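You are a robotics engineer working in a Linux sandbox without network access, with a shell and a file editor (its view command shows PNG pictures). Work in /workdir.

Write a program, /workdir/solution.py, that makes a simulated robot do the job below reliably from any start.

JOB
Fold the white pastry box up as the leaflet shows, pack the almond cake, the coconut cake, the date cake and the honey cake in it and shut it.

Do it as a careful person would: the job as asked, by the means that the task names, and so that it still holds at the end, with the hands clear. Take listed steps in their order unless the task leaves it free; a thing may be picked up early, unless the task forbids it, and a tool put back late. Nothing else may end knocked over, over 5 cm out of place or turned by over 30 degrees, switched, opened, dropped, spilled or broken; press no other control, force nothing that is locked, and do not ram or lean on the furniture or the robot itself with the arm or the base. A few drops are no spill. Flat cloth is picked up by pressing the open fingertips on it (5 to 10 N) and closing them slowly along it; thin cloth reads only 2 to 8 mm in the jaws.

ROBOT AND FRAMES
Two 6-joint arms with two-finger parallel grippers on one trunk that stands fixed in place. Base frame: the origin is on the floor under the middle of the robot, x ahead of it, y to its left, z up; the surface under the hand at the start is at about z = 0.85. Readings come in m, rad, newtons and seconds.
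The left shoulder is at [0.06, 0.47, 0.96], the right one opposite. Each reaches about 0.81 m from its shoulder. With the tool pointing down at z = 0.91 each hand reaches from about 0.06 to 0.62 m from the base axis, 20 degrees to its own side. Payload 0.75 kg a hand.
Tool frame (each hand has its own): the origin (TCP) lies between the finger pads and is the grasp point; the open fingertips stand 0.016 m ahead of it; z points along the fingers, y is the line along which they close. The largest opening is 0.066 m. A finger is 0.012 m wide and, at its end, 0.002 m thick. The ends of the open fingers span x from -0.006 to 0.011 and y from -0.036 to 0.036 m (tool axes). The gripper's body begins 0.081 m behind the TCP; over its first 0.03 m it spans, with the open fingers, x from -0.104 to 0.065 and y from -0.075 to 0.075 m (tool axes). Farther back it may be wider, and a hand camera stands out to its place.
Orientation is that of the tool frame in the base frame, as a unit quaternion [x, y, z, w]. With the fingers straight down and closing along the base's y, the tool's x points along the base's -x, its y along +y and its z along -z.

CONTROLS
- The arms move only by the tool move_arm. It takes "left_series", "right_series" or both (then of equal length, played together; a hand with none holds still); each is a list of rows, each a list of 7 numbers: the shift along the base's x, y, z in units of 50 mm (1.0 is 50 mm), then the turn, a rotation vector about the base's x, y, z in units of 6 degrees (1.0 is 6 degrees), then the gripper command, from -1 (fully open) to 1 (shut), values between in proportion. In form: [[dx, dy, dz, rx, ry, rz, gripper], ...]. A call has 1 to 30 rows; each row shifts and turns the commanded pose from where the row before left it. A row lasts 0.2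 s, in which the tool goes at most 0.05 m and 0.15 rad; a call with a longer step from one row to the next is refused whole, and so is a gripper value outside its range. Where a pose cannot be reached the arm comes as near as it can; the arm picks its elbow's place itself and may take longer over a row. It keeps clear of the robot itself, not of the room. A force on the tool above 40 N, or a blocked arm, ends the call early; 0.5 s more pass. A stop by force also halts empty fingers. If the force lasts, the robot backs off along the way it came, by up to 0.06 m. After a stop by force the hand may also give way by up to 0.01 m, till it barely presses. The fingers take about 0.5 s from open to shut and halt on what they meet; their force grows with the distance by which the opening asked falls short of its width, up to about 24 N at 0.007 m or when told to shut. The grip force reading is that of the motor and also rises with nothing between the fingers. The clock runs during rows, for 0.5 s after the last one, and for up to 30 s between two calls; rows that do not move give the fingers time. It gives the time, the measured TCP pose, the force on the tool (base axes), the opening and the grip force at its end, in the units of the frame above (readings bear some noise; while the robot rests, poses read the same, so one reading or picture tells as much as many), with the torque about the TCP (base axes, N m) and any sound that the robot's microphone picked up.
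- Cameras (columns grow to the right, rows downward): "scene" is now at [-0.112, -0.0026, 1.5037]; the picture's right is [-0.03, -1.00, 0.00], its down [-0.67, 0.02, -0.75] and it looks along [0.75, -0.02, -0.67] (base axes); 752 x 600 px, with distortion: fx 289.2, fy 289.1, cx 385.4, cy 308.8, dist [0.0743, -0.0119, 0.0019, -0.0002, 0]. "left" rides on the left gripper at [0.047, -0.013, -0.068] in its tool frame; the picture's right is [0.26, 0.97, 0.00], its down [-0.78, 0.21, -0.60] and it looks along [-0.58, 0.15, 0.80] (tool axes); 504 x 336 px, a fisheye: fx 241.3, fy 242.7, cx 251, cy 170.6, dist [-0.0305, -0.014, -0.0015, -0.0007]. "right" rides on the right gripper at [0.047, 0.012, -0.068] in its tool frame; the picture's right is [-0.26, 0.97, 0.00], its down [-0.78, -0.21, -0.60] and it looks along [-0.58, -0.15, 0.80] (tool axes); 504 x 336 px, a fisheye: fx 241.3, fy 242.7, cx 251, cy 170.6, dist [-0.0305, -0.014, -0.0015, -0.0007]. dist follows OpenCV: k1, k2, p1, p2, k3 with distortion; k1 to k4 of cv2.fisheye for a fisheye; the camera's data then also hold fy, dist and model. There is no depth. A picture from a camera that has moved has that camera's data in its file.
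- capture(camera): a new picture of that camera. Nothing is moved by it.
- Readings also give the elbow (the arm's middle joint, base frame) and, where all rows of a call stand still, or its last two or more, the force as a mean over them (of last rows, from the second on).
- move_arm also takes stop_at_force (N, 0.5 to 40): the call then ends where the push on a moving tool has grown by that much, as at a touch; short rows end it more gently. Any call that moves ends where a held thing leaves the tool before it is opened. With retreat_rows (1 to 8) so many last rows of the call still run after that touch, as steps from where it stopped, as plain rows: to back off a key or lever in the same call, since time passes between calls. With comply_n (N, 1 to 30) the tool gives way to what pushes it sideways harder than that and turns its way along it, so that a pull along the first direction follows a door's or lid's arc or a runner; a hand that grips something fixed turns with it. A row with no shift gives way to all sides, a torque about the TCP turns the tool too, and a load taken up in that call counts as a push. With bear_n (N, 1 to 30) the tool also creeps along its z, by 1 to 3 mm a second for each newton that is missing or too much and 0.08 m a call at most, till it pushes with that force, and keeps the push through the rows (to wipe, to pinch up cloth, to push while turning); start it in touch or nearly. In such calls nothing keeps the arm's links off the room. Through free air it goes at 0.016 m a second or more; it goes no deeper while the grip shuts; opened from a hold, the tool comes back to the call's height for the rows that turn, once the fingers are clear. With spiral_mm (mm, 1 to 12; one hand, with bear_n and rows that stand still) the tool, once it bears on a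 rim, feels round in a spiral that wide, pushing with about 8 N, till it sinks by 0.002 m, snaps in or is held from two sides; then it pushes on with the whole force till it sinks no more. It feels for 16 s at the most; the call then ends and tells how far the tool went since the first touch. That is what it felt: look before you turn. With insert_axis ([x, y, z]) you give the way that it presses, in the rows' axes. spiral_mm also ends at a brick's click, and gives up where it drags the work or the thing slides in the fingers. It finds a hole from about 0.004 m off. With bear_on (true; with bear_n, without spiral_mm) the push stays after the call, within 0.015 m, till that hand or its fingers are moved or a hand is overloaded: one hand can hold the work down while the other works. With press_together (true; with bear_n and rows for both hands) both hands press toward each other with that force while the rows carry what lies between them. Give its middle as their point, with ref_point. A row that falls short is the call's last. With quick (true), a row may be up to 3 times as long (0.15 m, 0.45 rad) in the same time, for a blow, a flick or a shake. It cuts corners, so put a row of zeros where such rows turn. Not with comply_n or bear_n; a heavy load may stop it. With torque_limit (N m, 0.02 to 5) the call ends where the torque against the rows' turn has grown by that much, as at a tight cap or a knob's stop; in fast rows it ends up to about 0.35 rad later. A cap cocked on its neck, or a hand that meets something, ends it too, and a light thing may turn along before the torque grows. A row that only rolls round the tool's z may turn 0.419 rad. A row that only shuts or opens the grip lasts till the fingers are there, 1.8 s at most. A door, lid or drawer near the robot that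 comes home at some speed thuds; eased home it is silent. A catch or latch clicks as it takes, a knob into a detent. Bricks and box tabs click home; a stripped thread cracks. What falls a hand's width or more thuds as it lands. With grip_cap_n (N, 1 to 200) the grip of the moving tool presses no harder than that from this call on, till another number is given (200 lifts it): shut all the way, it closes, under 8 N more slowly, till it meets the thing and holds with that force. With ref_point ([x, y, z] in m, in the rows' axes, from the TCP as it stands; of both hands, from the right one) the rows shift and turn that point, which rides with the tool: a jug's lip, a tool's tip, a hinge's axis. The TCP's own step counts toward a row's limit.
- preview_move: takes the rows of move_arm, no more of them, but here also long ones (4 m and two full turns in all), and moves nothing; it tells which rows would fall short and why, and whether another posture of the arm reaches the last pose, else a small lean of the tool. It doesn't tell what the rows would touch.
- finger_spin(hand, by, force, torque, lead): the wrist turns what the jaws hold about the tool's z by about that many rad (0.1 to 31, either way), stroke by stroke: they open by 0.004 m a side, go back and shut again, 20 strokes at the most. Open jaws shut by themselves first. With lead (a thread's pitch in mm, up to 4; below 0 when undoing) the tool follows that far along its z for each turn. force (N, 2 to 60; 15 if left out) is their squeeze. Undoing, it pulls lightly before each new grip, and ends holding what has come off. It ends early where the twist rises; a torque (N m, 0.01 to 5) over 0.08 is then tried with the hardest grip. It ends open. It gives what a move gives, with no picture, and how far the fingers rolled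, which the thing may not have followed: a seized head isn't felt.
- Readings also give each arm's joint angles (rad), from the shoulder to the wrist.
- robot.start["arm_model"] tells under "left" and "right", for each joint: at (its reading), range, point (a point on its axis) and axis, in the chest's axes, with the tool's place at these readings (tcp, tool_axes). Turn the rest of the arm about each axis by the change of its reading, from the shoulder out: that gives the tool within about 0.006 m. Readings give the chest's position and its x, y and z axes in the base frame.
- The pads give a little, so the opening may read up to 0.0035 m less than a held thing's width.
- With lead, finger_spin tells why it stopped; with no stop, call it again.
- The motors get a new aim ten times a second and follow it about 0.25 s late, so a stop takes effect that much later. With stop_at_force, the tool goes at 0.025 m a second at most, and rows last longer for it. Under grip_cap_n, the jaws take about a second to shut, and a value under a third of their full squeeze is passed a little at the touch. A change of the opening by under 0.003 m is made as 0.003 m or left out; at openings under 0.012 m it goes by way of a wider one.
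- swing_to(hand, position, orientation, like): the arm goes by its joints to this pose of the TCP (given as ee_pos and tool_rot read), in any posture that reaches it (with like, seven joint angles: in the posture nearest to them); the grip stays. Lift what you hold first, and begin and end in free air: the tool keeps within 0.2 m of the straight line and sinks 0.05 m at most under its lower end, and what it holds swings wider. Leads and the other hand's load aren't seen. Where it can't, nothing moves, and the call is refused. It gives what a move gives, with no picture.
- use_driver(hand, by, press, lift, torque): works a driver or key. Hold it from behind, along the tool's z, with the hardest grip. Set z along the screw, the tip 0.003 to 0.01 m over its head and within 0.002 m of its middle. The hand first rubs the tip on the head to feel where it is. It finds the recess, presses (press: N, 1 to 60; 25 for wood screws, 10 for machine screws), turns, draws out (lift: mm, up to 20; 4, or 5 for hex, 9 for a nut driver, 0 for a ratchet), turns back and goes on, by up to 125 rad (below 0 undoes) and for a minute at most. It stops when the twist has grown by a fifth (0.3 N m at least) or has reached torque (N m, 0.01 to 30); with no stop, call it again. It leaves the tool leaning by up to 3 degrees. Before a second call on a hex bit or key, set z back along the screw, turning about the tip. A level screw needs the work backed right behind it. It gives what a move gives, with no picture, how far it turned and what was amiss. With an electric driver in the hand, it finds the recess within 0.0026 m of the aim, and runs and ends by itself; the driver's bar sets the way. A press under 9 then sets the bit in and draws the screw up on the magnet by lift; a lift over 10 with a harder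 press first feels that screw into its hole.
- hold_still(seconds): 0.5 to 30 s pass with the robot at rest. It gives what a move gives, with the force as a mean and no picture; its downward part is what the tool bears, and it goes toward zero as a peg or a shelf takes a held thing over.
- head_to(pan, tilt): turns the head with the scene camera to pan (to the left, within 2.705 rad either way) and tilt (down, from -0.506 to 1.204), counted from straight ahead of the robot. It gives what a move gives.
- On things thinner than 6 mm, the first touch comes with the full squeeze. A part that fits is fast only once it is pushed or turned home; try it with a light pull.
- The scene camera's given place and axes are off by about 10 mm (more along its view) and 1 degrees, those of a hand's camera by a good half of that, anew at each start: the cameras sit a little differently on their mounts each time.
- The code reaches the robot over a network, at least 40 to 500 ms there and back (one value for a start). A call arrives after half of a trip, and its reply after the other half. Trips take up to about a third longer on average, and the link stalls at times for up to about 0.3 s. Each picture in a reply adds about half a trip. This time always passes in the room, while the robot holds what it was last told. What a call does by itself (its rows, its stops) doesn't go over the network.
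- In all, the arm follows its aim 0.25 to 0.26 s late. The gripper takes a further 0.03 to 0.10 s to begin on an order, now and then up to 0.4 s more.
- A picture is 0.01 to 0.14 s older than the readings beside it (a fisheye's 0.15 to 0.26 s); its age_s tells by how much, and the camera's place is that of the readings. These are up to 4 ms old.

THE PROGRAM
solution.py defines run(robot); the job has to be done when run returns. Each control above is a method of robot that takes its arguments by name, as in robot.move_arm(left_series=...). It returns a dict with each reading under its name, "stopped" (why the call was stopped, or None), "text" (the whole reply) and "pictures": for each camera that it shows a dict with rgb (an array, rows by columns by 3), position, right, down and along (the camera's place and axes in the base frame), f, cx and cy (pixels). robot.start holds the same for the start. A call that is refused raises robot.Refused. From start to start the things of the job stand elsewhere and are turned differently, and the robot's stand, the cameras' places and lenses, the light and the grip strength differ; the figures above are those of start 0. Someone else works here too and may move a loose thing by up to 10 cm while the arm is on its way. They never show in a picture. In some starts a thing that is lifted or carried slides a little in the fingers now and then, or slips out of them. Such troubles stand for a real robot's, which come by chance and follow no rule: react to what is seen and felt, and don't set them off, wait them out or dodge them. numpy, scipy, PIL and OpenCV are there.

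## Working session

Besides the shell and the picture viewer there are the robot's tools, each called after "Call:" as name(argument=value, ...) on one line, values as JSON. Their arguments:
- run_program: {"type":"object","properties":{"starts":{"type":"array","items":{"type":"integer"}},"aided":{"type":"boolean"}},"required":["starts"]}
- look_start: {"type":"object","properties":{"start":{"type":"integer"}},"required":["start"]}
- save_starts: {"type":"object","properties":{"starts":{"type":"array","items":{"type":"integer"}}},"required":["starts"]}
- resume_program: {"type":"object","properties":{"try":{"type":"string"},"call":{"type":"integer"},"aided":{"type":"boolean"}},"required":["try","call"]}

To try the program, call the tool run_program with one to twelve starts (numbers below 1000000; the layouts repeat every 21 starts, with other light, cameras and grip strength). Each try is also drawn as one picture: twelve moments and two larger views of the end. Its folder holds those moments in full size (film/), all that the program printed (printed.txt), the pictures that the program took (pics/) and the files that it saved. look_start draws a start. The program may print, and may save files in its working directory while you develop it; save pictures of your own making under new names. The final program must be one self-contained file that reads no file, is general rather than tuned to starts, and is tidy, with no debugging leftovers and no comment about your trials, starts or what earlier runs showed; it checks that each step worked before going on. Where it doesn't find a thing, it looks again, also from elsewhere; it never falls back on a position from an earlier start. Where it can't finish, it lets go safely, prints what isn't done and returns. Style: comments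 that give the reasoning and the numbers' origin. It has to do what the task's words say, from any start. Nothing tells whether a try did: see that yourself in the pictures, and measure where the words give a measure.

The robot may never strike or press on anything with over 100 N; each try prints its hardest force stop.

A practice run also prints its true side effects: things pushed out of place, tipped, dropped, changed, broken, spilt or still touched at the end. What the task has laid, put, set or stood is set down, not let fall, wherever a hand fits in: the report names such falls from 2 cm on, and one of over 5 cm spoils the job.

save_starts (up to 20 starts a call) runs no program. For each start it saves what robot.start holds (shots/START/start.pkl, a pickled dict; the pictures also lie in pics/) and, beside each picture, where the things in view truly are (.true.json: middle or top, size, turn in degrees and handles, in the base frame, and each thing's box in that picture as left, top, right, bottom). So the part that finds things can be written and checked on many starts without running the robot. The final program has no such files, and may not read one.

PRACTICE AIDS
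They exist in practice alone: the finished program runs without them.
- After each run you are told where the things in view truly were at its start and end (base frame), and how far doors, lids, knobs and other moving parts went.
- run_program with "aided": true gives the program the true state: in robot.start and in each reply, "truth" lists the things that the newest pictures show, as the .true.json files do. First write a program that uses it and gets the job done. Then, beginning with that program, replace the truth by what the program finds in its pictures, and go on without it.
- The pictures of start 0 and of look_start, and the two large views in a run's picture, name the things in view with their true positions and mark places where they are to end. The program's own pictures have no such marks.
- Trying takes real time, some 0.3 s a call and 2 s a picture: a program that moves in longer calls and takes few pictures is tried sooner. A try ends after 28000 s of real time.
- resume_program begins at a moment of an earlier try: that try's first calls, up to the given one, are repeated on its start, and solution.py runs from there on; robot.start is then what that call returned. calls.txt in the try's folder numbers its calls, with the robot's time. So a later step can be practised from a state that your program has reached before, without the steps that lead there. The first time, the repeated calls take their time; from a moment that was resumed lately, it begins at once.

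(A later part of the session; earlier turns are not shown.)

Call:
run_program(starts=[0,21,42,63,84,105,126,147], aided=true)

```text
start 0: the program ran to its end; ended at 87 s after 39 calls; force stops 0; side effects: cake box is still touched; picture: runs/015_start0/film.png
truly, at the start (base frame, m): white pastry box middle [0.41, 0.189, 0.851], turned -94.0 degrees; almond cake middle [0.371, -0.217, 0.864], turned -14.0 degrees; white pastry box inside top [0.412, 0.189, 0.853], turned -94.0 degrees; coconut cake middle [0.443, -0.173, 0.864], turned -104.0 degrees; date cake middle [0.327, -0.145, 0.863], turned -104.0 degrees; honey cake middle [0.399, -0.101, 0.863], turned -14.0 degrees; white pastry box right front ear middle [0.301, 0.088, 0.851], turned to -0.0 degrees (shut 90.0, open 0.0); cake salver middle [0.385, -0.159, 0.853], turned -59.0 degrees; white pastry box wall top middle [0.285, 0.198, 0.851], turned to -0.0 degrees (shut 90.0, open 0.0); white pastry box inner wall middle [0.26, 0.2, 0.851], turned to -0.0 degrees (shut 90.0, open 0.0); white pastry box front wall middle [0.311, 0.196, 0.851], turned to -0.0 degrees (shut 90.0, open 0.0); white pastry box right side middle [0.402, 0.08, 0.851], turned to 0.0 degrees (shut 90.0, open 0.0); white pastry box left front ear middle [0.316, 0.305, 0.851], turned to -0.0 degrees (shut 90.0, open 0.0); white pastry box right back ear middle [0.5, 0.073, 0.851], turned to 0.0 degrees (shut 90.0, open 0.0); white pastry box left side middle [0.418, 0.298, 0.851], turned to 0.0 degrees (shut 90.0, open 0.0); white pastry box back wall middle [0.509, 0.182, 0.851], turned to -0.0 degrees (shut 90.0, open 0.0)
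truly, at the end (base frame, m): white pastry box middle [0.396, 0.132, 0.851], turned -95.0 degrees; almond cake middle [0.371, -0.217, 0.864], turned -14.0 degrees; white pastry box inside top [0.398, 0.132, 0.853], turned -95.0 degrees; coconut cake middle [0.443, -0.173, 0.864], turned -104.0 degrees; date cake middle [0.327, -0.145, 0.863], turned -104.0 degrees; honey cake middle [0.399, -0.101, 0.863], turned -14.0 degrees; white pastry box right back ear middle [0.462, 0.053, 0.883], turned to 90.9 degrees (shut 90.0, open 0.0); white pastry box right side middle [0.388, 0.036, 0.872], turned to 64.4 degrees (shut 90.0, open 0.0); white pastry box back wall middle [0.495, 0.123, 0.851], turned to 0.2 degrees (shut 90.0, open 0.0); white pastry box inner wall middle [0.246, 0.146, 0.852], turned to 0.0 degrees (shut 90.0, open 0.0); white pastry box wall top middle [0.272, 0.143, 0.852], turned to -0.0 degrees (shut 90.0, open 0.0); white pastry box front wall middle [0.297, 0.141, 0.852], turned to -0.0 degrees (shut 90.0, open 0.0); white pastry box left front ear middle [0.33, 0.209, 0.884], turned to 91.3 degrees (shut 90.0, open 0.0); white pastry box right front ear middle [0.317, 0.068, 0.884], turned to 90.8 degrees (shut 90.0, open 0.0); white pastry box left back ear middle [0.475, 0.199, 0.883], turned to 91.3 degrees (shut 90.0, open 0.0); white pastry box left side middle [0.405, 0.228, 0.872], turned to 64.1 degrees (shut 90.0, open 0.0)
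truly, parts that move: white pastry box right front ear turns from 90 (shut) to 0 (open) degrees: -0 at the start, -0 to 172 on the way, 90.8 at the end; white pastry box wall top turns from 90 (shut) to 0 (open) degrees: -0 at the start, -0.1 to 0.3 on the way, -0 at the end; white pastry box inner wall turns from 90 (shut) to 0 (open) degrees: -0 at the start, -0 to 0.3 on the way, 0 at the end; white pastry box front wall turns from 90 (shut) to 0 (open) degrees: -0 at the start, -0 to 1.1 on the way, -0 at the end; white pastry box right side turns from 90 (shut) to 0 (open) degrees: 0 at the start, 0 to 133 on the way, 64.4 at the end; white pastry box left front ear turns from 90 (shut) to 0 (open) degrees: -0 at the start, -1.5 to 172 on the way, 91.3 at the end; white pastry box right back ear turns from 90 (shut) to 0 (open) degrees: 0 at the start, 0 to 172 on the way, 90.9 at the end; white pastry box left side turns from 90 (shut) to 0 (open) degrees: 0 at the start, 0 to 135.1 on the way, 64.1 at the end
checkpoint ears call 34

start 21: the program ran to its end; ended at 72 s after 34 calls; force stops 0; side effects: cake box is still touched; picture: runs/015_start21/film.png
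truly, at the start (base frame, m): white pastry box middle [0.41, 0.189, 0.851], turned -94.0 degrees; almond cake middle [0.371, -0.217, 0.864], turned -14.0 degrees; white pastry box inside top [0.412, 0.189, 0.853], turned -94.0 degrees; coconut cake middle [0.443, -0.173, 0.864], turned -104.0 degrees; date cake middle [0.327, -0.145, 0.863], turned -104.0 degrees; honey cake middle [0.399, -0.101, 0.863], turned -14.0 degrees; cake salver middle [0.385, -0.159, 0.853], turned -59.0 degrees; white pastry box right front ear middle [0.301, 0.088, 0.851], turned to -0.0 degrees (shut 90.0, open 0.0); white pastry box wall top middle [0.285, 0.198, 0.851], turned to -0.0 degrees (shut 90.0, open 0.0); white pastry box inner wall middle [0.26, 0.2, 0.851], turned to -0.0 degrees (shut 90.0, open 0.0); white pastry box front wall middle [0.311, 0.196, 0.851], turned to -0.0 degrees (shut 90.0, open 0.0); white pastry box right side middle [0.402, 0.08, 0.851], turned to 0.0 degrees (shut 90.0, open 0.0); white pastry box left front ear middle [0.316, 0.305, 0.851], turned to -0.0 degrees (shut 90.0, open 0.0); white pastry box right back ear middle [0.5, 0.073, 0.851], turned to 0.0 degrees (shut 90.0, open 0.0); white pastry box left side middle [0.418, 0.298, 0.851], turned to 0.0 degrees (shut 90.0, open 0.0); white pastry box back wall middle [0.509, 0.182, 0.851], turned to -0.0 degrees (shut 90.0, open 0.0)
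truly, at the end (base frame, m): white pastry box middle [0.403, 0.124, 0.851], turned -97.0 degrees; almond cake middle [0.371, -0.217, 0.864], turned -14.0 degrees; white pastry box inside top [0.404, 0.124, 0.853], turned -97.0 degrees; coconut cake middle [0.443, -0.173, 0.864], turned -104.0 degrees; date cake middle [0.327, -0.145, 0.863], turned -104.0 degrees; honey cake middle [0.399, -0.101, 0.863], turned -14.0 degrees; white pastry box right back ear middle [0.466, 0.04, 0.884], turned to 90.1 degrees (shut 90.0, open 0.0); white pastry box right side middle [0.391, 0.027, 0.871], turned to 60.1 degrees (shut 90.0, open 0.0); white pastry box back wall middle [0.501, 0.112, 0.851], turned to 0.2 degrees (shut 90.0, open 0.0); white pastry box inner wall middle [0.253, 0.142, 0.852], turned to 0.0 degrees (shut 90.0, open 0.0); white pastry box wall top middle [0.279, 0.139, 0.852], turned to -0.0 degrees (shut 90.0, open 0.0); white pastry box front wall middle [0.304, 0.136, 0.852], turned to -0.0 degrees (shut 90.0, open 0.0); white pastry box right front ear middle [0.321, 0.06, 0.885], turned to 90.1 degrees (shut 90.0, open 0.0); white pastry box left front ear middle [0.339, 0.203, 0.885], turned to 90.3 degrees (shut 90.0, open 0.0); white pastry box left back ear middle [0.485, 0.189, 0.883], turned to 89.2 degrees (shut 90.0, open 0.0); white pastry box left side middle [0.414, 0.22, 0.872], turned to 63.0 degrees (shut 90.0, open 0.0)
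truly, parts that move: white pastry box right front ear turns from 90 (shut) to 0 (open) degrees: -0 at the start, -0 to 172 on the way, 90.1 at the end; white pastry box wall top turns from 90 (shut) to 0 (open) degrees: -0 at the start, -0.1 to 7.6 on the way, -0 at the end; white pastry box inner wall turns from 90 (shut) to 0 (open) degrees: -0 at the start, -0 to 6.9 on the way, 0 at the end; white pastry box front wall turns from 90 (shut) to 0 (open) degrees: -0 at the start, -0 to 5.6 on the way, -0 at the end; white pastry box right side turns from 90 (shut) to 0 (open) degrees: 0 at the start, 0 to 129.4 on the way, 60.1 at the end; white pastry box left front ear turns from 90 (shut) to 0 (open) degrees: -0 at the start, -1.2 to 172 on the way, 90.3 at the end; white pastry box right back ear turns from 90 (shut) to 0 (open) degrees: 0 at the start, 0 to 172 on the way, 90.1 at the end; white pastry box left side turns from 90 (shut) to 0 (open) degrees: 0 at the start, 0 to 134.8 on the way, 63 at the end
checkpoint ears call 29

start 42: the program ran to its end; ended at 76 s after 34 calls; force stops 0; side effects: cake box is still touched; picture: runs/015_start42/film.png
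truly, at the start (base frame, m): white pastry box middle [0.41, 0.189, 0.851], turned -94.0 degrees; almond cake middle [0.371, -0.217, 0.864], turned -14.0 degrees; white pastry box inside top [0.412, 0.189, 0.853], turned -94.0 degrees; coconut cake middle [0.443, -0.173, 0.864], turned -104.0 degrees; date cake middle [0.327, -0.145, 0.863], turned -104.0 degrees; honey cake middle [0.399, -0.101, 0.863], turned -14.0 degrees; white pastry box right front ear middle [0.301, 0.088, 0.851], turned to -0.0 degrees (shut 90.0, open 0.0); cake salver middle [0.385, -0.159, 0.853], turned -59.0 degrees; white pastry box wall top middle [0.285, 0.198, 0.851], turned to -0.0 degrees (shut 90.0, open 0.0); white pastry box inner wall middle [0.26, 0.2, 0.851], turned to -0.0 degrees (shut 90.0, open 0.0); white pastry box front wall middle [0.311, 0.196, 0.851], turned to -0.0 degrees (shut 90.0, open 0.0); white pastry box right side middle [0.402, 0.08, 0.851], turned to 0.0 degrees (shut 90.0, open 0.0); white pastry box left front ear middle [0.316, 0.305, 0.851], turned to -0.0 degrees (shut 90.0, open 0.0); white pastry box right back ear middle [0.5, 0.073, 0.851], turned to 0.0 degrees (shut 90.0, open 0.0); white pastry box left side middle [0.418, 0.298, 0.851], turned to 0.0 degrees (shut 90.0, open 0.0); white pastry box back wall middle [0.509, 0.182, 0.851], turned to -0.0 degrees (shut 90.0, open 0.0)
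truly, at the end (base frame, m): white pastry box middle [0.393, 0.125, 0.851], turned -95.0 degrees; almond cake middle [0.371, -0.217, 0.864], turned -14.0 degrees; white pastry box inside top [0.395, 0.125, 0.853], turned -95.0 degrees; coconut cake middle [0.443, -0.173, 0.864], turned -104.0 degrees; date cake middle [0.327, -0.145, 0.863], turned -104.0 degrees; honey cake middle [0.399, -0.101, 0.863], turned -14.0 degrees; white pastry box right back ear middle [0.459, 0.044, 0.883], turned to 90.8 degrees (shut 90.0, open 0.0); white pastry box right side middle [0.385, 0.028, 0.871], turned to 61.4 degrees (shut 90.0, open 0.0); white pastry box back wall middle [0.492, 0.117, 0.851], turned to 0.1 degrees (shut 90.0, open 0.0); white pastry box inner wall middle [0.243, 0.138, 0.852], turned to 0.0 degrees (shut 90.0, open 0.0); white pastry box wall top middle [0.268, 0.136, 0.852], turned to -0.0 degrees (shut 90.0, open 0.0); white pastry box front wall middle [0.294, 0.134, 0.852], turned to -0.0 degrees (shut 90.0, open 0.0); white pastry box left front ear middle [0.327, 0.202, 0.884], turned to 91.0 degrees (shut 90.0, open 0.0); white pastry box right front ear middle [0.315, 0.059, 0.885], turned to 91.1 degrees (shut 90.0, open 0.0); white pastry box left back ear middle [0.472, 0.193, 0.883], turned to 91.3 degrees (shut 90.0, open 0.0); white pastry box left side middle [0.401, 0.222, 0.872], turned to 63.3 degrees (shut 90.0, open 0.0)
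truly, parts that move: white pastry box right front ear turns from 90 (shut) to 0 (open) degrees: -0 at the start, -0 to 172 on the way, 91.1 at the end; white pastry box wall top turns from 90 (shut) to 0 (open) degrees: -0 at the start, -0 to -0 on the way, -0 at the end; white pastry box inner wall turns from 90 (shut) to 0 (open) degrees: -0 at the start, -0 to -0 on the way, 0 at the end; white pastry box front wall turns from 90 (shut) to 0 (open) degrees: -0 at the start, -0 to 0.3 on the way, -0 at the end; white pastry box right side turns from 90 (shut) to 0 (open) degrees: 0 at the start, 0 to 128.4 on the way, 61.4 at the end; white pastry box left front ear turns from 90 (shut) to 0 (open) degrees: -0 at the start, -1.4 to 172 on the way, 91 at the end; white pastry box right back ear turns from 90 (shut) to 0 (open) degrees: 0 at the start, 0 to 172 on the way, 90.8 at the end; white pastry box left side turns from 90 (shut) to 0 (open) degrees: 0 at the start, 0 to 135.2 on the way, 63.3 at the end
checkpoint ears call 29

start 63: the program ran to its end; ended at 46 s after 20 calls; force stops 2, the hardest at 42 N; side effects: none; picture: runs/015_start63/film.png
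truly, at the start (base frame, m): white pastry box middle [0.41, 0.189, 0.851], turned -94.0 degrees; almond cake middle [0.371, -0.217, 0.864], turned -14.0 degrees; white pastry box inside top [0.412, 0.189, 0.853], turned -94.0 degrees; coconut cake middle [0.443, -0.173, 0.864], turned -104.0 degrees; date cake middle [0.327, -0.145, 0.863], turned -104.0 degrees; honey cake middle [0.399, -0.101, 0.863], turned -14.0 degrees; white pastry box right front ear middle [0.301, 0.088, 0.851], turned to -0.0 degrees (shut 90.0, open 0.0); white pastry box front wall middle [0.311, 0.196, 0.851], turned to -0.0 degrees (shut 90.0, open 0.0); white pastry box wall top middle [0.285, 0.198, 0.851], turned to -0.0 degrees (shut 90.0, open 0.0); white pastry box inner wall middle [0.26, 0.2, 0.851], turned to -0.0 degrees (shut 90.0, open 0.0); white pastry box right side middle [0.402, 0.08, 0.851], turned to 0.0 degrees (shut 90.0, open 0.0); white pastry box left front ear middle [0.316, 0.305, 0.851], turned to -0.0 degrees (shut 90.0, open 0.0); white pastry box left side middle [0.418, 0.298, 0.851], turned to 0.0 degrees (shut 90.0, open 0.0); white pastry box right back ear middle [0.5, 0.073, 0.851], turned to 0.0 degrees (shut 90.0, open 0.0); white pastry box back wall middle [0.509, 0.182, 0.851], turned to -0.0 degrees (shut 90.0, open 0.0); cake salver middle [0.385, -0.159, 0.853], turned -59.0 degrees
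truly, at the end (base frame, m): white pastry box middle [0.401, 0.189, 0.852], turned -96.0 degrees; almond cake middle [0.371, -0.217, 0.864], turned -14.0 degrees; white pastry box inside top [0.403, 0.188, 0.853], turned -96.0 degrees; coconut cake middle [0.443, -0.173, 0.864], turned -104.0 degrees; date cake middle [0.327, -0.145, 0.863], turned -104.0 degrees; honey cake middle [0.399, -0.101, 0.863], turned -14.0 degrees; white pastry box right side middle [0.389, 0.08, 0.854], turned to 6.3 degrees (shut 90.0, open 0.0); white pastry box front wall middle [0.303, 0.199, 0.852], turned to 0.3 degrees (shut 90.0, open 0.0); white pastry box back wall middle [0.5, 0.178, 0.852], turned to -0.0 degrees (shut 90.0, open 0.0); white pastry box right front ear middle [0.288, 0.091, 0.854], turned to 0.3 degrees (shut 90.0, open 0.0); white pastry box right back ear middle [0.487, 0.07, 0.854], turned to 0.4 degrees (shut 90.0, open 0.0); white pastry box left side middle [0.412, 0.282, 0.873], turned to 70.3 degrees (shut 90.0, open 0.0); white pastry box wall top middle [0.277, 0.202, 0.852], turned to -0.1 degrees (shut 90.0, open 0.0); white pastry box inner wall middle [0.251, 0.205, 0.852], turned to -0.0 degrees (shut 90.0, open 0.0); white pastry box left front ear middle [0.31, 0.294, 0.873], turned to -0.8 degrees (shut 90.0, open 0.0); white pastry box left back ear middle [0.51, 0.272, 0.872], turned to -0.8 degrees (shut 90.0, open 0.0)
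truly, parts that move: white pastry box right front ear turns from 90 (shut) to 0 (open) degrees: -0 at the start, -0 to 0.3 on the way, 0.3 at the end; white pastry box front wall turns from 90 (shut) to 0 (open) degrees: -0 at the start, -0 to 0.3 on the way, 0.3 at the end; white pastry box wall top turns from 90 (shut) to 0 (open) degrees: -0 at the start, -0.1 to -0 on the way, -0.1 at the end; white pastry box inner wall turns from 90 (shut) to 0 (open) degrees: -0 at the start, -0 to -0 on the way, -0 at the end; white pastry box right side turns from 90 (shut) to 0 (open) degrees: 0 at the start, 0 to 18.4 on the way, 6.3 at the end; white pastry box left front ear turns from 90 (shut) to 0 (open) degrees: -0 at the start, -0.8 to 0.2 on the way, -0.8 at the end; white pastry box left side turns from 90 (shut) to 0 (open) degrees: 0 at the start, 0 to 134.5 on the way, 70.3 at the end; white pastry box right back ear turns from 90 (shut) to 0 (open) degrees: 0 at the start, 0 to 0.4 on the way, 0.4 at the end

start 84: the program ran to its end; ended at 72 s after 34 calls; force stops 0; side effects: cake box is still touched; picture: runs/015_start84/film.png
truly, at the start (base frame, m): white pastry box middle [0.41, 0.189, 0.851], turned -94.0 degrees; almond cake middle [0.371, -0.217, 0.864], turned -14.0 degrees; white pastry box inside top [0.412, 0.189, 0.853], turned -94.0 degrees; coconut cake middle [0.443, -0.173, 0.864], turned -104.0 degrees; date cake middle [0.327, -0.145, 0.863], turned -104.0 degrees; honey cake middle [0.399, -0.101, 0.863], turned -14.0 degrees; white pastry box front wall middle [0.311, 0.196, 0.851], turned to -0.0 degrees (shut 90.0, open 0.0); white pastry box wall top middle [0.285, 0.198, 0.851], turned to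 -0.0 degrees (shut 90.0, open 0.0); cake salver middle [0.385, -0.159, 0.853], turned -59.0 degrees; white pastry box inner wall middle [0.26, 0.2, 0.851], turned to -0.0 degrees (shut 90.0, open 0.0); white pastry box right front ear middle [0.301, 0.088, 0.851], turned to -0.0 degrees (shut 90.0, open 0.0); white pastry box right side middle [0.402, 0.08, 0.851], turned to 0.0 degrees (shut 90.0, open 0.0); white pastry box left front ear middle [0.316, 0.305, 0.851], turned to -0.0 degrees (shut 90.0, open 0.0); white pastry box left side middle [0.418, 0.298, 0.851], turned to 0.0 degrees (shut 90.0, open 0.0); white pastry box back wall middle [0.509, 0.182, 0.851], turned to -0.0 degrees (shut 90.0, open 0.0); white pastry box right back ear middle [0.5, 0.073, 0.851], turned to 0.0 degrees (shut 90.0, open 0.0)
truly, at the end (base frame, m): white pastry box middle [0.396, 0.118, 0.851], turned -95.0 degrees; almond cake middle [0.371, -0.217, 0.864], turned -14.0 degrees; white pastry box inside top [0.398, 0.117, 0.853], turned -95.0 degrees; coconut cake middle [0.443, -0.173, 0.864], turned -104.0 degrees; date cake middle [0.327, -0.145, 0.863], turned -104.0 degrees; honey cake middle [0.399, -0.101, 0.863], turned -14.0 degrees; white pastry box right back ear middle [0.462, 0.037, 0.883], turned to 90.4 degrees (shut 90.0, open 0.0); white pastry box right side middle [0.387, 0.021, 0.871], turned to 61.8 degrees (shut 90.0, open 0.0); white pastry box inner wall middle [0.249, 0.131, 0.872], turned to 0.9 degrees (shut 90.0, open 0.0); white pastry box wall top middle [0.274, 0.129, 0.865], turned to 0.8 degrees (shut 90.0, open 0.0); white pastry box back wall middle [0.495, 0.108, 0.852], turned to 0.3 degrees (shut 90.0, open 0.0); white pastry box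 front wall middle [0.298, 0.127, 0.858], turned to 15.8 degrees (shut 90.0, open 0.0); white pastry box right front ear middle [0.317, 0.053, 0.885], turned to 90.2 degrees (shut 90.0, open 0.0); white pastry box left front ear middle [0.33, 0.196, 0.885], turned to 89.9 degrees (shut 90.0, open 0.0); white pastry box left back ear middle [0.476, 0.185, 0.883], turned to 90.2 degrees (shut 90.0, open 0.0); white pastry box left side middle [0.405, 0.214, 0.872], turned to 62.4 degrees (shut 90.0, open 0.0)
truly, parts that move: white pastry box front wall turns from 90 (shut) to 0 (open) degrees: -0 at the start, -0 to 33.8 on the way, 15.8 at the end; white pastry box wall top turns from 90 (shut) to 0 (open) degrees: -0 at the start, -0.1 to 12.7 on the way, 0.8 at the end; white pastry box inner wall turns from 90 (shut) to 0 (open) degrees: -0 at the start, -0.1 to 11.5 on the way, 0.9 at the end; white pastry box right front ear turns from 90 (shut) to 0 (open) degrees: -0 at the start, -0 to 172 on the way, 90.2 at the end; white pastry box right side turns from 90 (shut) to 0 (open) degrees: 0 at the start, 0 to 131.4 on the way, 61.8 at the end; white pastry box left front ear turns from 90 (shut) to 0 (open) degrees: -0 at the start, -0.8 to 172 on the way, 89.9 at the end; white pastry box left side turns from 90 (shut) to 0 (open) degrees: 0 at the start, 0 to 134.6 on the way, 62.4 at the end; white pastry box back wall turns from 90 (shut) to 0 (open) degrees: -0 at the start, -0 to 0.3 on the way, 0.3 at the end
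checkpoint ears call 29

start 105: the program ran to its end; ended at 74 s after 34 calls; force stops 0; side effects: cake box is still touched; picture: runs/015_start105/film.png
truly, at the start (base frame, m): white pastry box middle [0.41, 0.189, 0.851], turned -94.0 degrees; almond cake middle [0.371, -0.217, 0.864], turned -14.0 degrees; white pastry box inside top [0.412, 0.189, 0.853], turned -94.0 degrees; coconut cake middle [0.443, -0.173, 0.864], turned -104.0 degrees; date cake middle [0.327, -0.145, 0.863], turned -104.0 degrees; honey cake middle [0.399, -0.101, 0.863], turned -14.0 degrees; white pastry box right front ear middle [0.301, 0.088, 0.851], turned to -0.0 degrees (shut 90.0, open 0.0); cake salver middle [0.385, -0.159, 0.853], turned -59.0 degrees; white pastry box front wall middle [0.311, 0.196, 0.851], turned to -0.0 degrees (shut 90.0, open 0.0); white pastry box wall top middle [0.285, 0.198, 0.851], turned to -0.0 degrees (shut 90.0, open 0.0); white pastry box right side middle [0.402, 0.08, 0.851], turned to 0.0 degrees (shut 90.0, open 0.0); white pastry box inner wall middle [0.26, 0.2, 0.851], turned to -0.0 degrees (shut 90.0, open 0.0); white pastry box right back ear middle [0.5, 0.073, 0.851], turned to 0.0 degrees (shut 90.0, open 0.0); white pastry box left front ear middle [0.316, 0.305, 0.851], turned to -0.0 degrees (shut 90.0, open 0.0); white pastry box back wall middle [0.509, 0.182, 0.851], turned to -0.0 degrees (shut 90.0, open 0.0); white pastry box left side middle [0.418, 0.298, 0.851], turned to 0.0 degrees (shut 90.0, open 0.0)
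truly, at the end (base frame, m): white pastry box middle [0.408, 0.114, 0.851], turned -95.0 degrees; almond cake middle [0.371, -0.217, 0.864], turned -14.0 degrees; white pastry box inside top [0.41, 0.114, 0.853], turned -95.0 degrees; coconut cake middle [0.443, -0.173, 0.864], turned -104.0 degrees; date cake middle [0.327, -0.145, 0.863], turned -104.0 degrees; honey cake middle [0.399, -0.101, 0.863], turned -14.0 degrees; white pastry box right back ear middle [0.475, 0.032, 0.884], turned to 90.4 degrees (shut 90.0, open 0.0); white pastry box right side middle [0.4, 0.016, 0.871], turned to 58.6 degrees (shut 90.0, open 0.0); white pastry box inner wall middle [0.26, 0.126, 0.869], turned to 0.7 degrees (shut 90.0, open 0.0); white pastry box back wall middle [0.507, 0.106, 0.852], turned to 0.3 degrees (shut 90.0, open 0.0); white pastry box wall top middle [0.284, 0.124, 0.862], turned to 3.5 degrees (shut 90.0, open 0.0); white pastry box front wall middle [0.31, 0.122, 0.856], turned to 11.8 degrees (shut 90.0, open 0.0); white pastry box right front ear middle [0.33, 0.046, 0.886], turned to 90.3 degrees (shut 90.0, open 0.0); white pastry box left front ear middle [0.341, 0.191, 0.884], turned to 90.5 degrees (shut 90.0, open 0.0); white pastry box left back ear middle [0.487, 0.182, 0.883], turned to 90.6 degrees (shut 90.0, open 0.0); white pastry box left side middle [0.416, 0.21, 0.872], turned to 63.7 degrees (shut 90.0, open 0.0)
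truly, parts that move: white pastry box right front ear turns from 90 (shut) to 0 (open) degrees: -0 at the start, -0 to 172 on the way, 90.3 at the end; white pastry box front wall turns from 90 (shut) to 0 (open) degrees: -0 at the start, -0 to 27.6 on the way, 11.8 at the end; white pastry box wall top turns from 90 (shut) to 0 (open) degrees: -0 at the start, -0.1 to 12 on the way, 3.5 at the end; white pastry box right side turns from 90 (shut) to 0 (open) degrees: 0 at the start, 0 to 123.9 on the way, 58.6 at the end; white pastry box inner wall turns from 90 (shut) to 0 (open) degrees: -0 at the start, -0 to 10.8 on the way, 0.7 at the end; white pastry box right back ear turns from 90 (shut) to 0 (open) degrees: 0 at the start, 0 to 172 on the way, 90.4 at the end; white pastry box left front ear turns from 90 (shut) to 0 (open) degrees: -0 at the start, -0.1 to 172 on the way, 90.5 at the end; white pastry box back wall turns from 90 (shut) to 0 (open) degrees: -0 at the start, -0 to 0.3 on the way, 0.3 at the end
checkpoint ears call 29

start 126: the program ran to its end; ended at 93 s after 41 calls; force stops 0; side effects: cake box is still touched; picture: runs/015_start126/film.png
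truly, at the start (base frame, m): white pastry box middle [0.41, 0.189, 0.851], turned -94.0 degrees; almond cake middle [0.371, -0.217, 0.864], turned -14.0 degrees; white pastry box inside top [0.412, 0.189, 0.853], turned -94.0 degrees; coconut cake middle [0.443, -0.173, 0.864], turned -104.0 degrees; date cake middle [0.327, -0.145, 0.863], turned -104.0 degrees; honey cake middle [0.399, -0.101, 0.863], turned -14.0 degrees; white pastry box front wall middle [0.311, 0.196, 0.851], turned to -0.0 degrees (shut 90.0, open 0.0); white pastry box right front ear middle [0.301, 0.088, 0.851], turned to -0.0 degrees (shut 90.0, open 0.0); white pastry box wall top middle [0.285, 0.198, 0.851], turned to -0.0 degrees (shut 90.0, open 0.0); cake salver middle [0.385, -0.159, 0.853], turned -59.0 degrees; white pastry box inner wall middle [0.26, 0.2, 0.851], turned to -0.0 degrees (shut 90.0, open 0.0); white pastry box right side middle [0.402, 0.08, 0.851], turned to 0.0 degrees (shut 90.0, open 0.0); white pastry box left front ear middle [0.316, 0.305, 0.851], turned to -0.0 degrees (shut 90.0, open 0.0); white pastry box left side middle [0.418, 0.298, 0.851], turned to 0.0 degrees (shut 90.0, open 0.0); white pastry box back wall middle [0.509, 0.182, 0.851], turned to -0.0 degrees (shut 90.0, open 0.0); white pastry box right back ear middle [0.5, 0.073, 0.851], turned to 0.0 degrees (shut 90.0, open 0.0)
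truly, at the end (base frame, m): white pastry box middle [0.398, 0.117, 0.851], turned -93.0 degrees; almond cake middle [0.371, -0.217, 0.864], turned -14.0 degrees; white pastry box inside top [0.4, 0.117, 0.853], turned -93.0 degrees; coconut cake middle [0.443, -0.173, 0.864], turned -104.0 degrees; date cake middle [0.327, -0.145, 0.863], turned -104.0 degrees; honey cake middle [0.399, -0.101, 0.863], turned -14.0 degrees; white pastry box right back ear middle [0.466, 0.039, 0.883], turned to 91.5 degrees (shut 90.0, open 0.0); white pastry box right side middle [0.392, 0.02, 0.872], turned to 63.3 degrees (shut 90.0, open 0.0); white pastry box back wall middle [0.497, 0.111, 0.851], turned to 0.2 degrees (shut 90.0, open 0.0); white pastry box left front ear middle [0.33, 0.192, 0.884], turned to 91.7 degrees (shut 90.0, open 0.0); white pastry box inner wall middle [0.271, 0.125, 0.876], turned to 80.7 degrees (shut 90.0, open 0.0); white pastry box front wall middle [0.299, 0.123, 0.852], turned to 0.6 degrees (shut 90.0, open 0.0); white pastry box right front ear middle [0.322, 0.05, 0.884], turned to 91.4 degrees (shut 90.0, open 0.0); white pastry box wall top middle [0.273, 0.124, 0.853], turned to 10.4 degrees (shut 90.0, open 0.0); white pastry box left back ear middle [0.475, 0.186, 0.883], turned to 92.1 degrees (shut 90.0, open 0.0); white pastry box left side middle [0.404, 0.213, 0.872], turned to 63.6 degrees (shut 90.0, open 0.0)
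truly, parts that move: white pastry box front wall turns from 90 (shut) to 0 (open) degrees: -0 at the start, -0.1 to 7.1 on the way, 0.6 at the end; white pastry box right front ear turns from 90 (shut) to 0 (open) degrees: -0 at the start, -0.1 to 172 on the way, 91.4 at the end; white pastry box wall top turns from 90 (shut) to 0 (open) degrees: -0 at the start, -0.1 to 26 on the way, 10.4 at the end; white pastry box inner wall turns from 90 (shut) to 0 (open) degrees: -0 at the start, -0.2 to 154.3 on the way, 80.7 at the end; white pastry box right side turns from 90 (shut) to 0 (open) degrees: 0 at the start, 0 to 132.6 on the way, 63.3 at the end; white pastry box left front ear turns from 90 (shut) to 0 (open) degrees: -0 at the start, -1.3 to 172 on the way, 91.7 at the end; white pastry box left side turns from 90 (shut) to 0 (open) degrees: 0 at the start, 0 to 134.7 on the way, 63.6 at the end; white pastry box back wall turns from 90 (shut) to 0 (open) degrees: -0 at the start, -0 to 0.2 on the way, 0.2 at the end
checkpoint ears call 29
checkpoint tray call 41

start 147: the program ran to its end; ended at 69 s after 34 calls; force stops 0; side effects: cake box is still touched; picture: runs/015_start147/film.png
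truly, at the start (base frame, m): white pastry box middle [0.41, 0.189, 0.851], turned -94.0 degrees; almond cake middle [0.371, -0.217, 0.864], turned -14.0 degrees; white pastry box inside top [0.412, 0.189, 0.853], turned -94.0 degrees; coconut cake middle [0.443, -0.173, 0.864], turned -104.0 degrees; date cake middle [0.327, -0.145, 0.863], turned -104.0 degrees; honey cake middle [0.399, -0.101, 0.863], turned -14.0 degrees; white pastry box right front ear middle [0.301, 0.088, 0.851], turned to -0.0 degrees (shut 90.0, open 0.0); cake salver middle [0.385, -0.159, 0.853], turned -59.0 degrees; white pastry box front wall middle [0.311, 0.196, 0.851], turned to -0.0 degrees (shut 90.0, open 0.0); white pastry box right side middle [0.402, 0.08, 0.851], turned to 0.0 degrees (shut 90.0, open 0.0); white pastry box wall top middle [0.285, 0.198, 0.851], turned to -0.0 degrees (shut 90.0, open 0.0); white pastry box inner wall middle [0.26, 0.2, 0.851], turned to -0.0 degrees (shut 90.0, open 0.0); white pastry box right back ear middle [0.5, 0.073, 0.851], turned to 0.0 degrees (shut 90.0, open 0.0); white pastry box left front ear middle [0.316, 0.305, 0.851], turned to -0.0 degrees (shut 90.0, open 0.0); white pastry box back wall middle [0.509, 0.182, 0.851], turned to -0.0 degrees (shut 90.0, open 0.0); white pastry box left side middle [0.418, 0.298, 0.851], turned to 0.0 degrees (shut 90.0, open 0.0)
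truly, at the end (base frame, m): white pastry box middle [0.396, 0.132, 0.851], turned -97.0 degrees; almond cake middle [0.371, -0.217, 0.864], turned -14.0 degrees; white pastry box inside top [0.398, 0.132, 0.853], turned -97.0 degrees; coconut cake middle [0.443, -0.173, 0.864], turned -104.0 degrees; date cake middle [0.327, -0.145, 0.863], turned -104.0 degrees; honey cake middle [0.399, -0.101, 0.863], turned -14.0 degrees; white pastry box right side middle [0.384, 0.023, 0.852], turned to 0.5 degrees (shut 90.0, open 0.0); white pastry box left side middle [0.408, 0.238, 0.862], turned to 28.0 degrees (shut 90.0, open 0.0); white pastry box front wall middle [0.297, 0.143, 0.852], turned to 0.2 degrees (shut 90.0, open 0.0); white pastry box back wall middle [0.495, 0.121, 0.851], turned to 0.1 degrees (shut 90.0, open 0.0); white pastry box wall top middle [0.272, 0.146, 0.852], turned to -0.1 degrees (shut 90.0, open 0.0); white pastry box left back ear middle [0.506, 0.226, 0.862], turned to 0.3 degrees (shut 90.0, open 0.0); white pastry box right front ear middle [0.283, 0.035, 0.852], turned to 0.3 degrees (shut 90.0, open 0.0); white pastry box right back ear middle [0.482, 0.012, 0.852], turned to 0.3 degrees (shut 90.0, open 0.0); white pastry box left front ear middle [0.307, 0.249, 0.862], turned to 0.3 degrees (shut 90.0, open 0.0); white pastry box inner wall middle [0.246, 0.149, 0.852], turned to -0.0 degrees (shut 90.0, open 0.0)
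truly, parts that move: white pastry box right front ear turns from 90 (shut) to 0 (open) degrees: -0 at the start, -0 to 0.3 on the way, 0.3 at the end; white pastry box front wall turns from 90 (shut) to 0 (open) degrees: -0 at the start, -0 to 0.2 on the way, 0.2 at the end; white pastry box right side turns from 90 (shut) to 0 (open) degrees: 0 at the start, 0 to 0.5 on the way, 0.5 at the end; white pastry box wall top turns from 90 (shut) to 0 (open) degrees: -0 at the start, -0.1 to -0 on the way, -0.1 at the end; white pastry box inner wall turns from 90 (shut) to 0 (open) degrees: -0 at the start, -0 to -0 on the way, -0 at the end; white pastry box right back ear turns from 90 (shut) to 0 (open) degrees: 0 at the start, 0 to 0.3 on the way, 0.3 at the end; white pastry box left front ear turns from 90 (shut) to 0 (open) degrees: -0 at the start, -0 to 0.3 on the way, 0.3 at the end; white pastry box back wall turns from 90 (shut) to 0 (open) degrees: -0 at the start, -0 to 0.1 on the way, 0.1 at the end
```

```bash
cd /workdir; for s in 0 63 84 126 147; do echo == $s; cut -c1-230 runs/015_start$s/out.txt | sed 's/ rbe=9[0-9] rfe=9[0-9]//; s/ lbe=[89][0-9] lfe=[89][0-9]//' ; done; for s in 21 42 105; do echo == $s; tail -6 runs/015_start$s/out.txt | cut -c1-200; done
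```

```text
== 0
[4 t=7] dragged box 393,133,-96  
[8 t=12] hold 35 tip 23.5,-3.0,0.8 off 3.5,-3.0,-3.2 F 7,-4,19 op 0.0 gf 19.2 box 393,133,-96  
[10 t=16] 30 tip -106.3,-2.0,23.2 off 0.7,-2.0,-3.2 F -14,1,-3 op 43.4 gf 7.3 box 393,133,-96 ls=26 
[11 t=18] 70 tip -91.4,-1.3,46.4 off -8.8,-1.3,6.4 F -9,-4,10 op 38.9 gf 3.2 box 393,132,-96 ls=60 
[12 t=20] left side peak tip -49.2,-1.5,34.8 off 3.2,-1.5,0.7 F -6,-5,5 op 27.3 gf 0.4 box 393,132,-96 lbe=-2 lfe=-2 ls=135 
[13 t=22] rest box 393,132,-96 ls=70 
[16 t=27] hold 25 tip -20.9,-6.3,2.1 off -0.9,-6.3,-1.4 F -3,-4,27 op 0.0 gf 18.0 box 392,131,-96 ls=70 
[18 t=33] right side peak tip 48.7,-5.9,31.0 off -3.6,-5.9,-3.1 F 7,-4,-1 op 28.4 gf 0.1 box 395,133,-95 ls=70 rs=5 
[19 t=34] rest box 395,132,-95 ls=70 rs=5 
[21 t=41] right side peak tip 53.4,-0.1,32.9 off 1.0,-0.1,-1.3 F 10,-4,2 op 28.4 gf 1.5 box 396,132,-95 ls=70 rs=133 
[22 t=42] rest box 396,132,-95 ls=70 rs=69 
[23 t=47] squeezed tip 92.0,-49.1,24.3 off -1.1,-6.0,-0.3 F 14,-8,3 op 6.1 gf 24.2 box 396,132,-95 ls=70 rfe=172 rs=76 
[24 t=49] ear done box 396,132,-95 ls=70 rfe=91 rs=65 
[25 t=54] squeezed tip 95.3,48.6,21.2 off 0.4,5.5,-2.8 F -11,9,1 op 6.5 gf 24.0 box 396,131,-95 ls=70 rbe=172 rfe=91 rs=70 
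[26 t=56] ear done box 396,131,-95 ls=70 rs=64 
[28 t=60] hold 24 tip 46.2,38.6,0.8 off 6.2,0.6,-2.7 F 2,1,17 op 0.0 gf 18.9 box 396,131,-95 ls=70 rs=64 
[29 t=64] squeezed tip -91.0,45.1,27.7 off 1.9,2.0,3.1 F 3,10,1 op 6.8 gf 24.1 box 395,132,-95 lbe=172 ls=76 rs=64 
[30 t=66] ear done box 395,132,-95 lbe=92 ls=65 rs=64 
[31 t=70] squeezed tip -91.5,-51.8,28.6 off 3.3,-8.7,4.6 F -8,-17,15 op 5.5 gf 24.2 box 396,132,-95 lbe=91 lfe=172 ls=77 rs=64 
[32 t=72] ear done box 396,132,-95 ls=64 rs=64 
[34 t=76] see left  match 0.67 est 395.9,132.2,-95.1  box 396,132,-95 ls=64 rs=64 
[36 t=81] 30 tip -18.3,-123.8,28.3 off -10.3,22.9,1.2 F -0,-1,-4 op 39.6 gf 0.0 box 396,132,-95 ls=64 rs=64 
[37 t=82] 70 tip -11.2,-115.3,42.7 off -3.2,6.1,1.1 F 5,3,-1 op 39.6 gf 0.0 box 396,132,-95 ls=64 rs=64 
[38 t=85] inner peak tip -12.5,-78.7,11.5 off -4.5,0.3,-4.8 F 1,0,3 op 27.3 gf 0.1 box 396,132,-95 ls=64 rs=64 
[39 t=87] rest box 396,132,-95 ls=64 rs=64 
== 63
[4 t=8] dragged box 390,129,-95  
[8 t=15] hold 33 tip 22.4,-3.3,0.6 off 2.4,-3.3,-3.4 F 1,0,21 op 0.0 gf 22.3 box 390,129,-95  
[10 t=22] left side peak tip -50.4,0.0,35.5 off 2.0,0.0,1.3 F -5,-5,4 op 26.9 gf 0.1 box 391,128,-96 ls=134 
[11 t=24] rest box 391,128,-96 ls=71 
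[14 t=30] hold 59 tip -20.3,-4.9,4.9 off 0.0,-0.0,-0.0 F -0,-1,1 op 0.0 gf 0.1 box 390,128,-96 ls=71 ['stopped in row 5 (left hand): the force on the tool passed its limit a']
[16 t=35] right side peak tip 104.9,-2.2,18.9 off 0.0,0.0,-0.0 F 7,-4,-0 op 34.1 gf 0.1 box 391,130,-95 ls=71 rs=3 ['stopped in row 15 (left hand): the force on the tool passed its limit ']
[17 t=37] rest box 391,130,-95 ls=71 rs=3 
[19 t=44] right side peak tip 57.4,1.0,23.3 off 5.1,1.0,-10.8 F 12,-5,-2 op 29.2 gf 1.4 box 402,189,-96 tilt 1 ls=70 rs=18 
[20 t=46] rest box 401,189,-96 ls=70 rs=6 
== 84
[4 t=7] dragged box 388,122,-94  
[8 t=11] hold 33 tip 21.9,-4.2,1.0 off 1.9,-4.2,-3.0 F 8,-4,21 op 0.0 gf 17.0 box 388,122,-94  
[10 t=17] left side peak tip -47.9,-1.9,38.0 off 4.4,-1.9,3.9 F -5,-5,6 op 29.8 gf 0.1 box 389,122,-95 ls=135 
[11 t=19] rest box 389,122,-95 ls=68 
[14 t=23] hold 34 tip -25.1,-5.5,2.8 off -5.1,-5.5,-0.7 F -2,-1,20 op 0.0 gf 16.5 box 388,120,-95 ls=68 
[16 t=29] right side peak tip 51.1,-2.5,38.2 off -1.2,-2.5,4.0 F 8,-4,3 op 26.5 gf 0.2 box 389,121,-94 ls=68 rs=131 
[17 t=30] rest box 389,121,-94 ls=68 rs=67 
[18 t=34] squeezed tip 93.4,-50.3,33.4 off -0.8,-7.2,9.1 F 13,-8,7 op 6.0 gf 21.6 box 389,120,-94 ls=68 rfe=172 rs=77 
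[19 t=36] ear done box 389,120,-94 ls=68 rfe=91 rs=62 
[20 t=41] squeezed tip 95.2,44.9,24.8 off -0.6,1.8,1.2 F -10,8,1 op 6.9 gf 21.7 box 389,120,-94 ls=68 rbe=172 rfe=91 rs=70 
[21 t=42] ear done box 389,120,-94 ls=68 rs=62 
[23 t=46] hold 25 tip 45.7,34.5,1.7 off 5.7,-3.5,-1.8 F 2,0,16 op 0.0 gf 17.4 box 388,120,-94 ls=68 rs=62 
[24 t=50] squeezed tip -91.7,49.3,28.9 off 2.0,6.2,4.5 F 3,10,2 op 6.3 gf 22.2 box 388,121,-94 lbe=172 ls=77 rs=62 
[25 t=52] ear done box 388,121,-94 lbe=91 ls=63 rs=62 
[26 t=56] squeezed tip -91.9,-45.3,28.5 off 3.5,-2.2,4.8 F -5,-11,10 op 6.6 gf 22.0 box 388,122,-94 lbe=90 lfe=172 ls=77 rs=62 
[27 t=58] ear done box 388,122,-94 ls=62 rs=62 
[29 t=62] see left  match 0.56 est 388.0,122.1,-94.0  box 388,122,-94 ls=62 rs=62 
[31 t=66] 30 tip -12.4,-140.9,25.4 off -4.4,5.8,-1.7 F -1,-10,-1 op 42.0 gf 4.9 box 394,119,-95 fw=7 iw=8 ls=62 rs=62 wt=9 
[32 t=68] 70 tip -6.1,-120.7,42.3 off 1.9,0.8,0.8 F 5,-0,-0 op 38.7 gf 1.3 box 396,118,-95 fw=22 iw=12 ls=62 rs=62 wt=13 
[33 t=70] inner peak tip -8.8,-81.7,8.8 off -0.8,-2.8,-7.5 F 2,-2,2 op 28.8 gf 0.9 box 397,118,-95 fw=34 iw=5 ls=62 rs=62 wt=6 
[34 t=72] rest box 396,118,-95 fw=16 ls=62 rs=62 
== 126
[4 t=8] dragged box 391,122,-93  
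[8 t=14] hold 33 tip 23.2,-2.2,0.0 off 3.2,-2.2,-4.0 F -1,2,20 op 0.0 gf 25.9 box 391,122,-93  
[10 t=20] left side peak tip -49.7,-1.9,34.6 off 2.6,-1.9,0.5 F -6,-6,3 op 26.8 gf 0.2 box 392,121,-94 ls=135 
[11 t=21] rest box 392,121,-94 ls=69 
[14 t=26] hold 28 tip -22.1,-5.7,2.8 off -2.1,-5.7,-0.7 F -3,-2,24 op 0.0 gf 25.9 box 391,120,-94 ls=69 
[16 t=32] right side peak tip 49.2,-1.5,37.5 off -3.1,-1.5,3.3 F 7,-3,3 op 29.7 gf 0.1 box 393,120,-93 ls=69 rs=133 
[17 t=34] rest box 393,120,-93 ls=69 rs=68 
[18 t=39] squeezed tip 92.2,-48.5,31.1 off -1.6,-5.4,6.8 F 11,-7,7 op 6.1 gf 33.3 box 393,120,-93 ls=69 rfe=172 rs=78 
[19 t=41] ear done box 393,120,-93 ls=69 rfe=92 rs=63 
[20 t=46] squeezed tip 97.0,50.2,22.5 off 1.3,7.1,-1.2 F -10,10,1 op 5.8 gf 32.9 box 393,119,-93 ls=69 rbe=172 rfe=92 rs=69 
[21 t=48] ear done box 393,119,-93 ls=69 rs=63 
[23 t=52] hold 28 tip 44.7,36.4,0.4 off 4.7,-1.6,-3.1 F 6,-3,14 op 0.0 gf 23.3 box 391,120,-93 ls=69 rs=63 
[24 t=56] squeezed tip -90.4,46.8,28.3 off 2.9,3.7,3.8 F 3,10,1 op 6.1 gf 33.4 box 391,120,-93 lbe=172 ls=76 rs=63 
[25 t=58] ear done box 391,120,-93 lbe=92 ls=64 rs=63 
[26 t=63] squeezed tip -91.5,-47.9,33.3 off 3.6,-4.8,9.5 F -8,-15,16 op 6.1 gf 33.0 box 391,120,-93 lbe=92 lfe=172 ls=77 rs=63 
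[27 t=65] ear done box 391,120,-93 ls=64 rs=63 
[29 t=70] see left  match 0.63 est 390.8,120.1,-93.0  box 391,120,-93 ls=64 rs=63 
[31 t=74] 30 tip -11.2,-145.2,25.0 off -3.2,1.5,-2.1 F -2,-10,-3 op 41.7 gf 4.3 box 391,120,-93 fw=7 iw=7 ls=64 rs=63 wt=7 
[32 t=76] 70 tip -7.5,-128.1,46.3 off 0.5,-6.6,4.8 F -1,-7,8 op 38.7 gf 3.2 box 396,118,-93 iw=29 ls=64 rs=63 wt=26 
[33 t=79] inner peak tip -9.9,-75.8,15.2 off -1.9,3.2,-1.1 F 2,2,6 op 26.1 gf 0.1 box 396,118,-93 iw=154 ls=64 rs=63 wt=22 
[34 t=81] rest box 396,118,-93 iw=81 ls=64 rs=63 wt=10 
[35 t=84] front up tip -16.4,-45.7,55.6 off -4.4,5.9,1.2 F -4,-3,-0 op 68.4 gf 0.1 box 398,117,-93 iw=81 ls=64 rs=63 wt=10 
[36 t=87] top over tip -17.6,-51.1,31.7 off -5.6,6.4,-0.3 F -4,-4,-1 op 41.3 gf 0.0 box 398,117,-93 iw=81 ls=64 rs=63 wt=10 
[37 t=88] inner down tip -15.2,-61.3,16.2 off -3.2,4.2,-0.3 F -3,-4,0 op 24.9 gf 0.1 box 398,117,-93 iw=81 ls=64 rs=63 wt=10 
[38 t=90] pinched tip -11.8,-72.3,14.8 off 0.2,-0.3,1.3 F -4,-4,0 op 0.0 gf 24.9 box 398,117,-93 iw=81 ls=64 rs=63 wt=10 
[40 t=92] see left  match 0.69 est 398.0,117.1,-93.1  box 398,117,-93 iw=81 ls=64 rs=63 wt=10 
== 147
[4 t=7] dragged box 395,132,-96  
[8 t=12] hold 36 tip 23.8,-4.2,-0.1 off 3.8,-4.2,-4.1 F 9,-4,18 op 0.0 gf 24.1 box 395,132,-96  
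[10 t=17] left side peak tip -66.0,0.4,55.6 off 5.8,0.4,11.6 F -2,-1,14 op 32.3 gf 0.1 box 396,131,-96 ls=98 
[11 t=18] rest box 396,131,-96 ls=47 
[13 t=21] at peak tip -70.0,1.2,45.6 off -6.7,1.2,-0.7 F -6,-8,0 op 40.9 gf 1.0 box 396,131,-96 ls=88 
[14 t=22] 100 tip -72.2,1.2,45.5 off -6.1,1.2,-1.2 F -1,4,-1 op 40.9 gf 1.4 box 396,131,-96 ls=84 
[15 t=24] rest tip -101.0,0.7,29.3 off -0.7,0.7,0.8 F 1,1,2 op 40.4 gf 0.1 box 396,131,-96 ls=47 
[16 t=26] at peak tip -70.9,1.3,45.9 off -7.6,1.3,-0.4 F -6,-8,0 op 40.9 gf 1.1 box 396,131,-96 ls=86 
[17 t=27] 100 tip -72.9,1.3,45.5 off -6.8,1.3,-1.2 F -1,2,-3 op 40.9 gf 1.2 box 396,131,-96 ls=83 
[18 t=29] rest tip -102.0,0.7,29.4 off -1.6,0.7,0.8 F 1,1,2 op 40.4 gf 0.0 box 396,131,-96 ls=47 
[19 t=31] at peak tip -70.3,2.3,46.5 off -7.0,2.3,0.3 F -6,-8,1 op 40.9 gf 1.4 box 396,131,-96 ls=88 
[20 t=47] dwelt tip -69.2,3.1,46.6 off -5.9,3.1,0.4 F -5,-5,0 op 40.9 gf 1.7 box 396,131,-96 ls=90 
[21 t=48] 100 tip -72.3,3.4,45.9 off -6.1,3.4,-0.8 F -1,6,-1 op 40.9 gf 1.4 box 396,132,-96 ls=85 
[22 t=49] 85 tip -80.4,1.4,44.7 off -5.3,1.4,-1.9 F 0,6,-2 op 40.7 gf 0.8 box 396,132,-96 ls=71 
[23 t=50] 70 tip -86.3,0.4,42.8 off -2.7,0.4,-1.3 F 1,6,-2 op 40.7 gf 1.1 box 396,132,-96 ls=61 
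[24 t=52] 55 tip -92.0,-0.0,40.0 off -0.8,-0.0,0.4 F 1,2,2 op 40.4 gf 0.0 box 396,132,-96 ls=52 
[25 t=54] rest tip -102.1,0.5,30.3 off -1.8,0.5,1.7 F 1,1,2 op 40.4 gf 0.0 box 396,132,-96 ls=49 
[26 t=55] 60 tip -90.7,-0.4,41.6 off -1.8,-0.4,0.3 F -1,-1,-4 op 40.7 gf 0.2 box 396,132,-96 ls=54 
[27 t=56] 75 tip -85.8,-0.0,44.7 off -5.0,-0.0,-0.5 F -3,-1,-3 op 40.7 gf 0.5 box 396,132,-96 ls=63 
[28 t=57] 90 tip -78.6,0.8,47.1 off -6.5,0.8,0.2 F -4,-7,-0 op 40.9 gf 0.9 box 396,132,-97 ls=75 
[29 t=59] peak box 396,132,-97 ls=124 
[30 t=60] rest box 396,132,-97 ls=62 
[31 t=63] opened tip -113.1,-0.9,23.8 off 1.1,-0.9,0.1 F 2,2,2 op 0.0 gf 23.7 box 396,132,-97 ls=34 
[32 t=65] rest box 396,132,-97 ls=47 
[33 t=68] opened tip -119.5,0.6,6.8 off 2.8,0.6,1.9 F 2,1,4 op 0.0 gf 23.7 box 396,132,-97 ls=5 
[34 t=69] rest box 396,132,-97 ls=28 
== 21
[27 t=58] ear done box 392,127,-95 lbe=89 lfe=91 ls=63 rbe=90 rfe=90 rs=60 
[29 t=62] see left  match 0.53 est 392.0,127.1,-95.0  box 392,127,-95 lbe=89 lfe=90 ls=63 rbe=90 rfe=90 rs=60 
[31 t=66] 30 tip -14.0,-136.4,24.2 off -6.0,10.4,-2.9 F -1,-11,-3 op 42.2 gf 4.4 box 402,124,-97 fw=6 iw=7 lbe=89 lfe=90 ls=63 rbe=90 rfe=90 rs=60 wt=8 
[32 t=68] 70 tip -9.8,-115.7,43.1 off -1.8,5.8,1.6 F 5,3,0 op 37.3 gf 0.0 box 403,124,-97 lbe=89 lfe=90 ls=63 rbe=90 rfe=90 rs=60 
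[33 t=71] inner peak tip -12.9,-79.6,10.6 off -4.9,-0.6,-5.7 F -0,-1,5 op 26.7 gf 0.0 box 403,124,-97 lbe=89 lfe=90 ls=63 rbe=90 rfe=90 rs=60 
[34 t=72] rest box 403,124,-97 lbe=89 lfe=90 ls=63 rbe=90 rfe=90 rs=60 
== 42
[27 t=62] ear done box 393,125,-95 lbe=91 lfe=91 ls=63 rbe=91 rfe=91 rs=61 
[29 t=66] see left  match 0.59 est 392.9,125.2,-95.1  box 393,125,-95 lbe=91 lfe=91 ls=63 rbe=91 rfe=91 rs=61 
[31 t=70] 30 tip -15.8,-130.3,27.6 off -7.8,16.5,0.5 F -0,-1,-4 op 40.4 gf 0.0 box 393,125,-95 lbe=91 lfe=91 ls=63 rbe=91 rfe=91 rs=61 
[32 t=72] 70 tip -10.5,-115.7,42.5 off -2.5,5.8,1.0 F 5,3,-1 op 37.1 gf 0.1 box 393,125,-95 lbe=91 lfe=91 ls=63 rbe=91 rfe=91 rs=61 
[33 t=75] inner peak tip -11.7,-79.0,11.2 off -3.7,-0.1,-5.0 F 1,-1,6 op 26.8 gf 0.1 box 393,125,-95 lbe=91 lfe=91 ls=63 rbe=91 rfe=91 rs=61 
[34 t=76] rest box 393,125,-95 lbe=91 lfe=91 ls=63 rbe=91 rfe=91 rs=61 
== 105
[27 t=60] ear done box 392,119,-92 lbe=91 lfe=91 ls=64 rbe=91 rfe=91 rs=59 
[29 t=64] see left  match 0.67 est 392.1,119.0,-91.9  box 392,119,-92 lbe=91 lfe=91 ls=64 rbe=91 rfe=91 rs=59 
[31 t=68] 30 tip -16.4,-134.3,21.6 off -8.4,12.5,-5.5 F -2,-11,-4 op 41.7 gf 4.9 box 406,115,-94 fw=6 iw=5 lbe=91 lfe=91 ls=64 rbe=90 rfe=90 rs=59 wt=6 
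[32 t=70] 70 tip -8.5,-125.2,39.5 off -0.5,-3.7,-2.0 F 4,-4,1 op 39.3 gf 3.3 box 408,115,-94 fw=13 iw=11 lbe=91 lfe=91 ls=64 rbe=90 rfe=90 rs=59 wt=12 
[33 t=72] inner peak tip -10.4,-83.1,9.7 off -2.4,-4.1,-6.5 F 1,-2,2 op 28.7 gf 1.1 box 408,114,-95 fw=28 iw=6 lbe=91 lfe=91 ls=64 rbe=90 rfe=90 rs=59 wt=10 
[34 t=74] rest box 408,114,-95 fw=12 lbe=91 lfe=90 ls=64 rbe=90 rfe=90 rs=59 wt=4 
```

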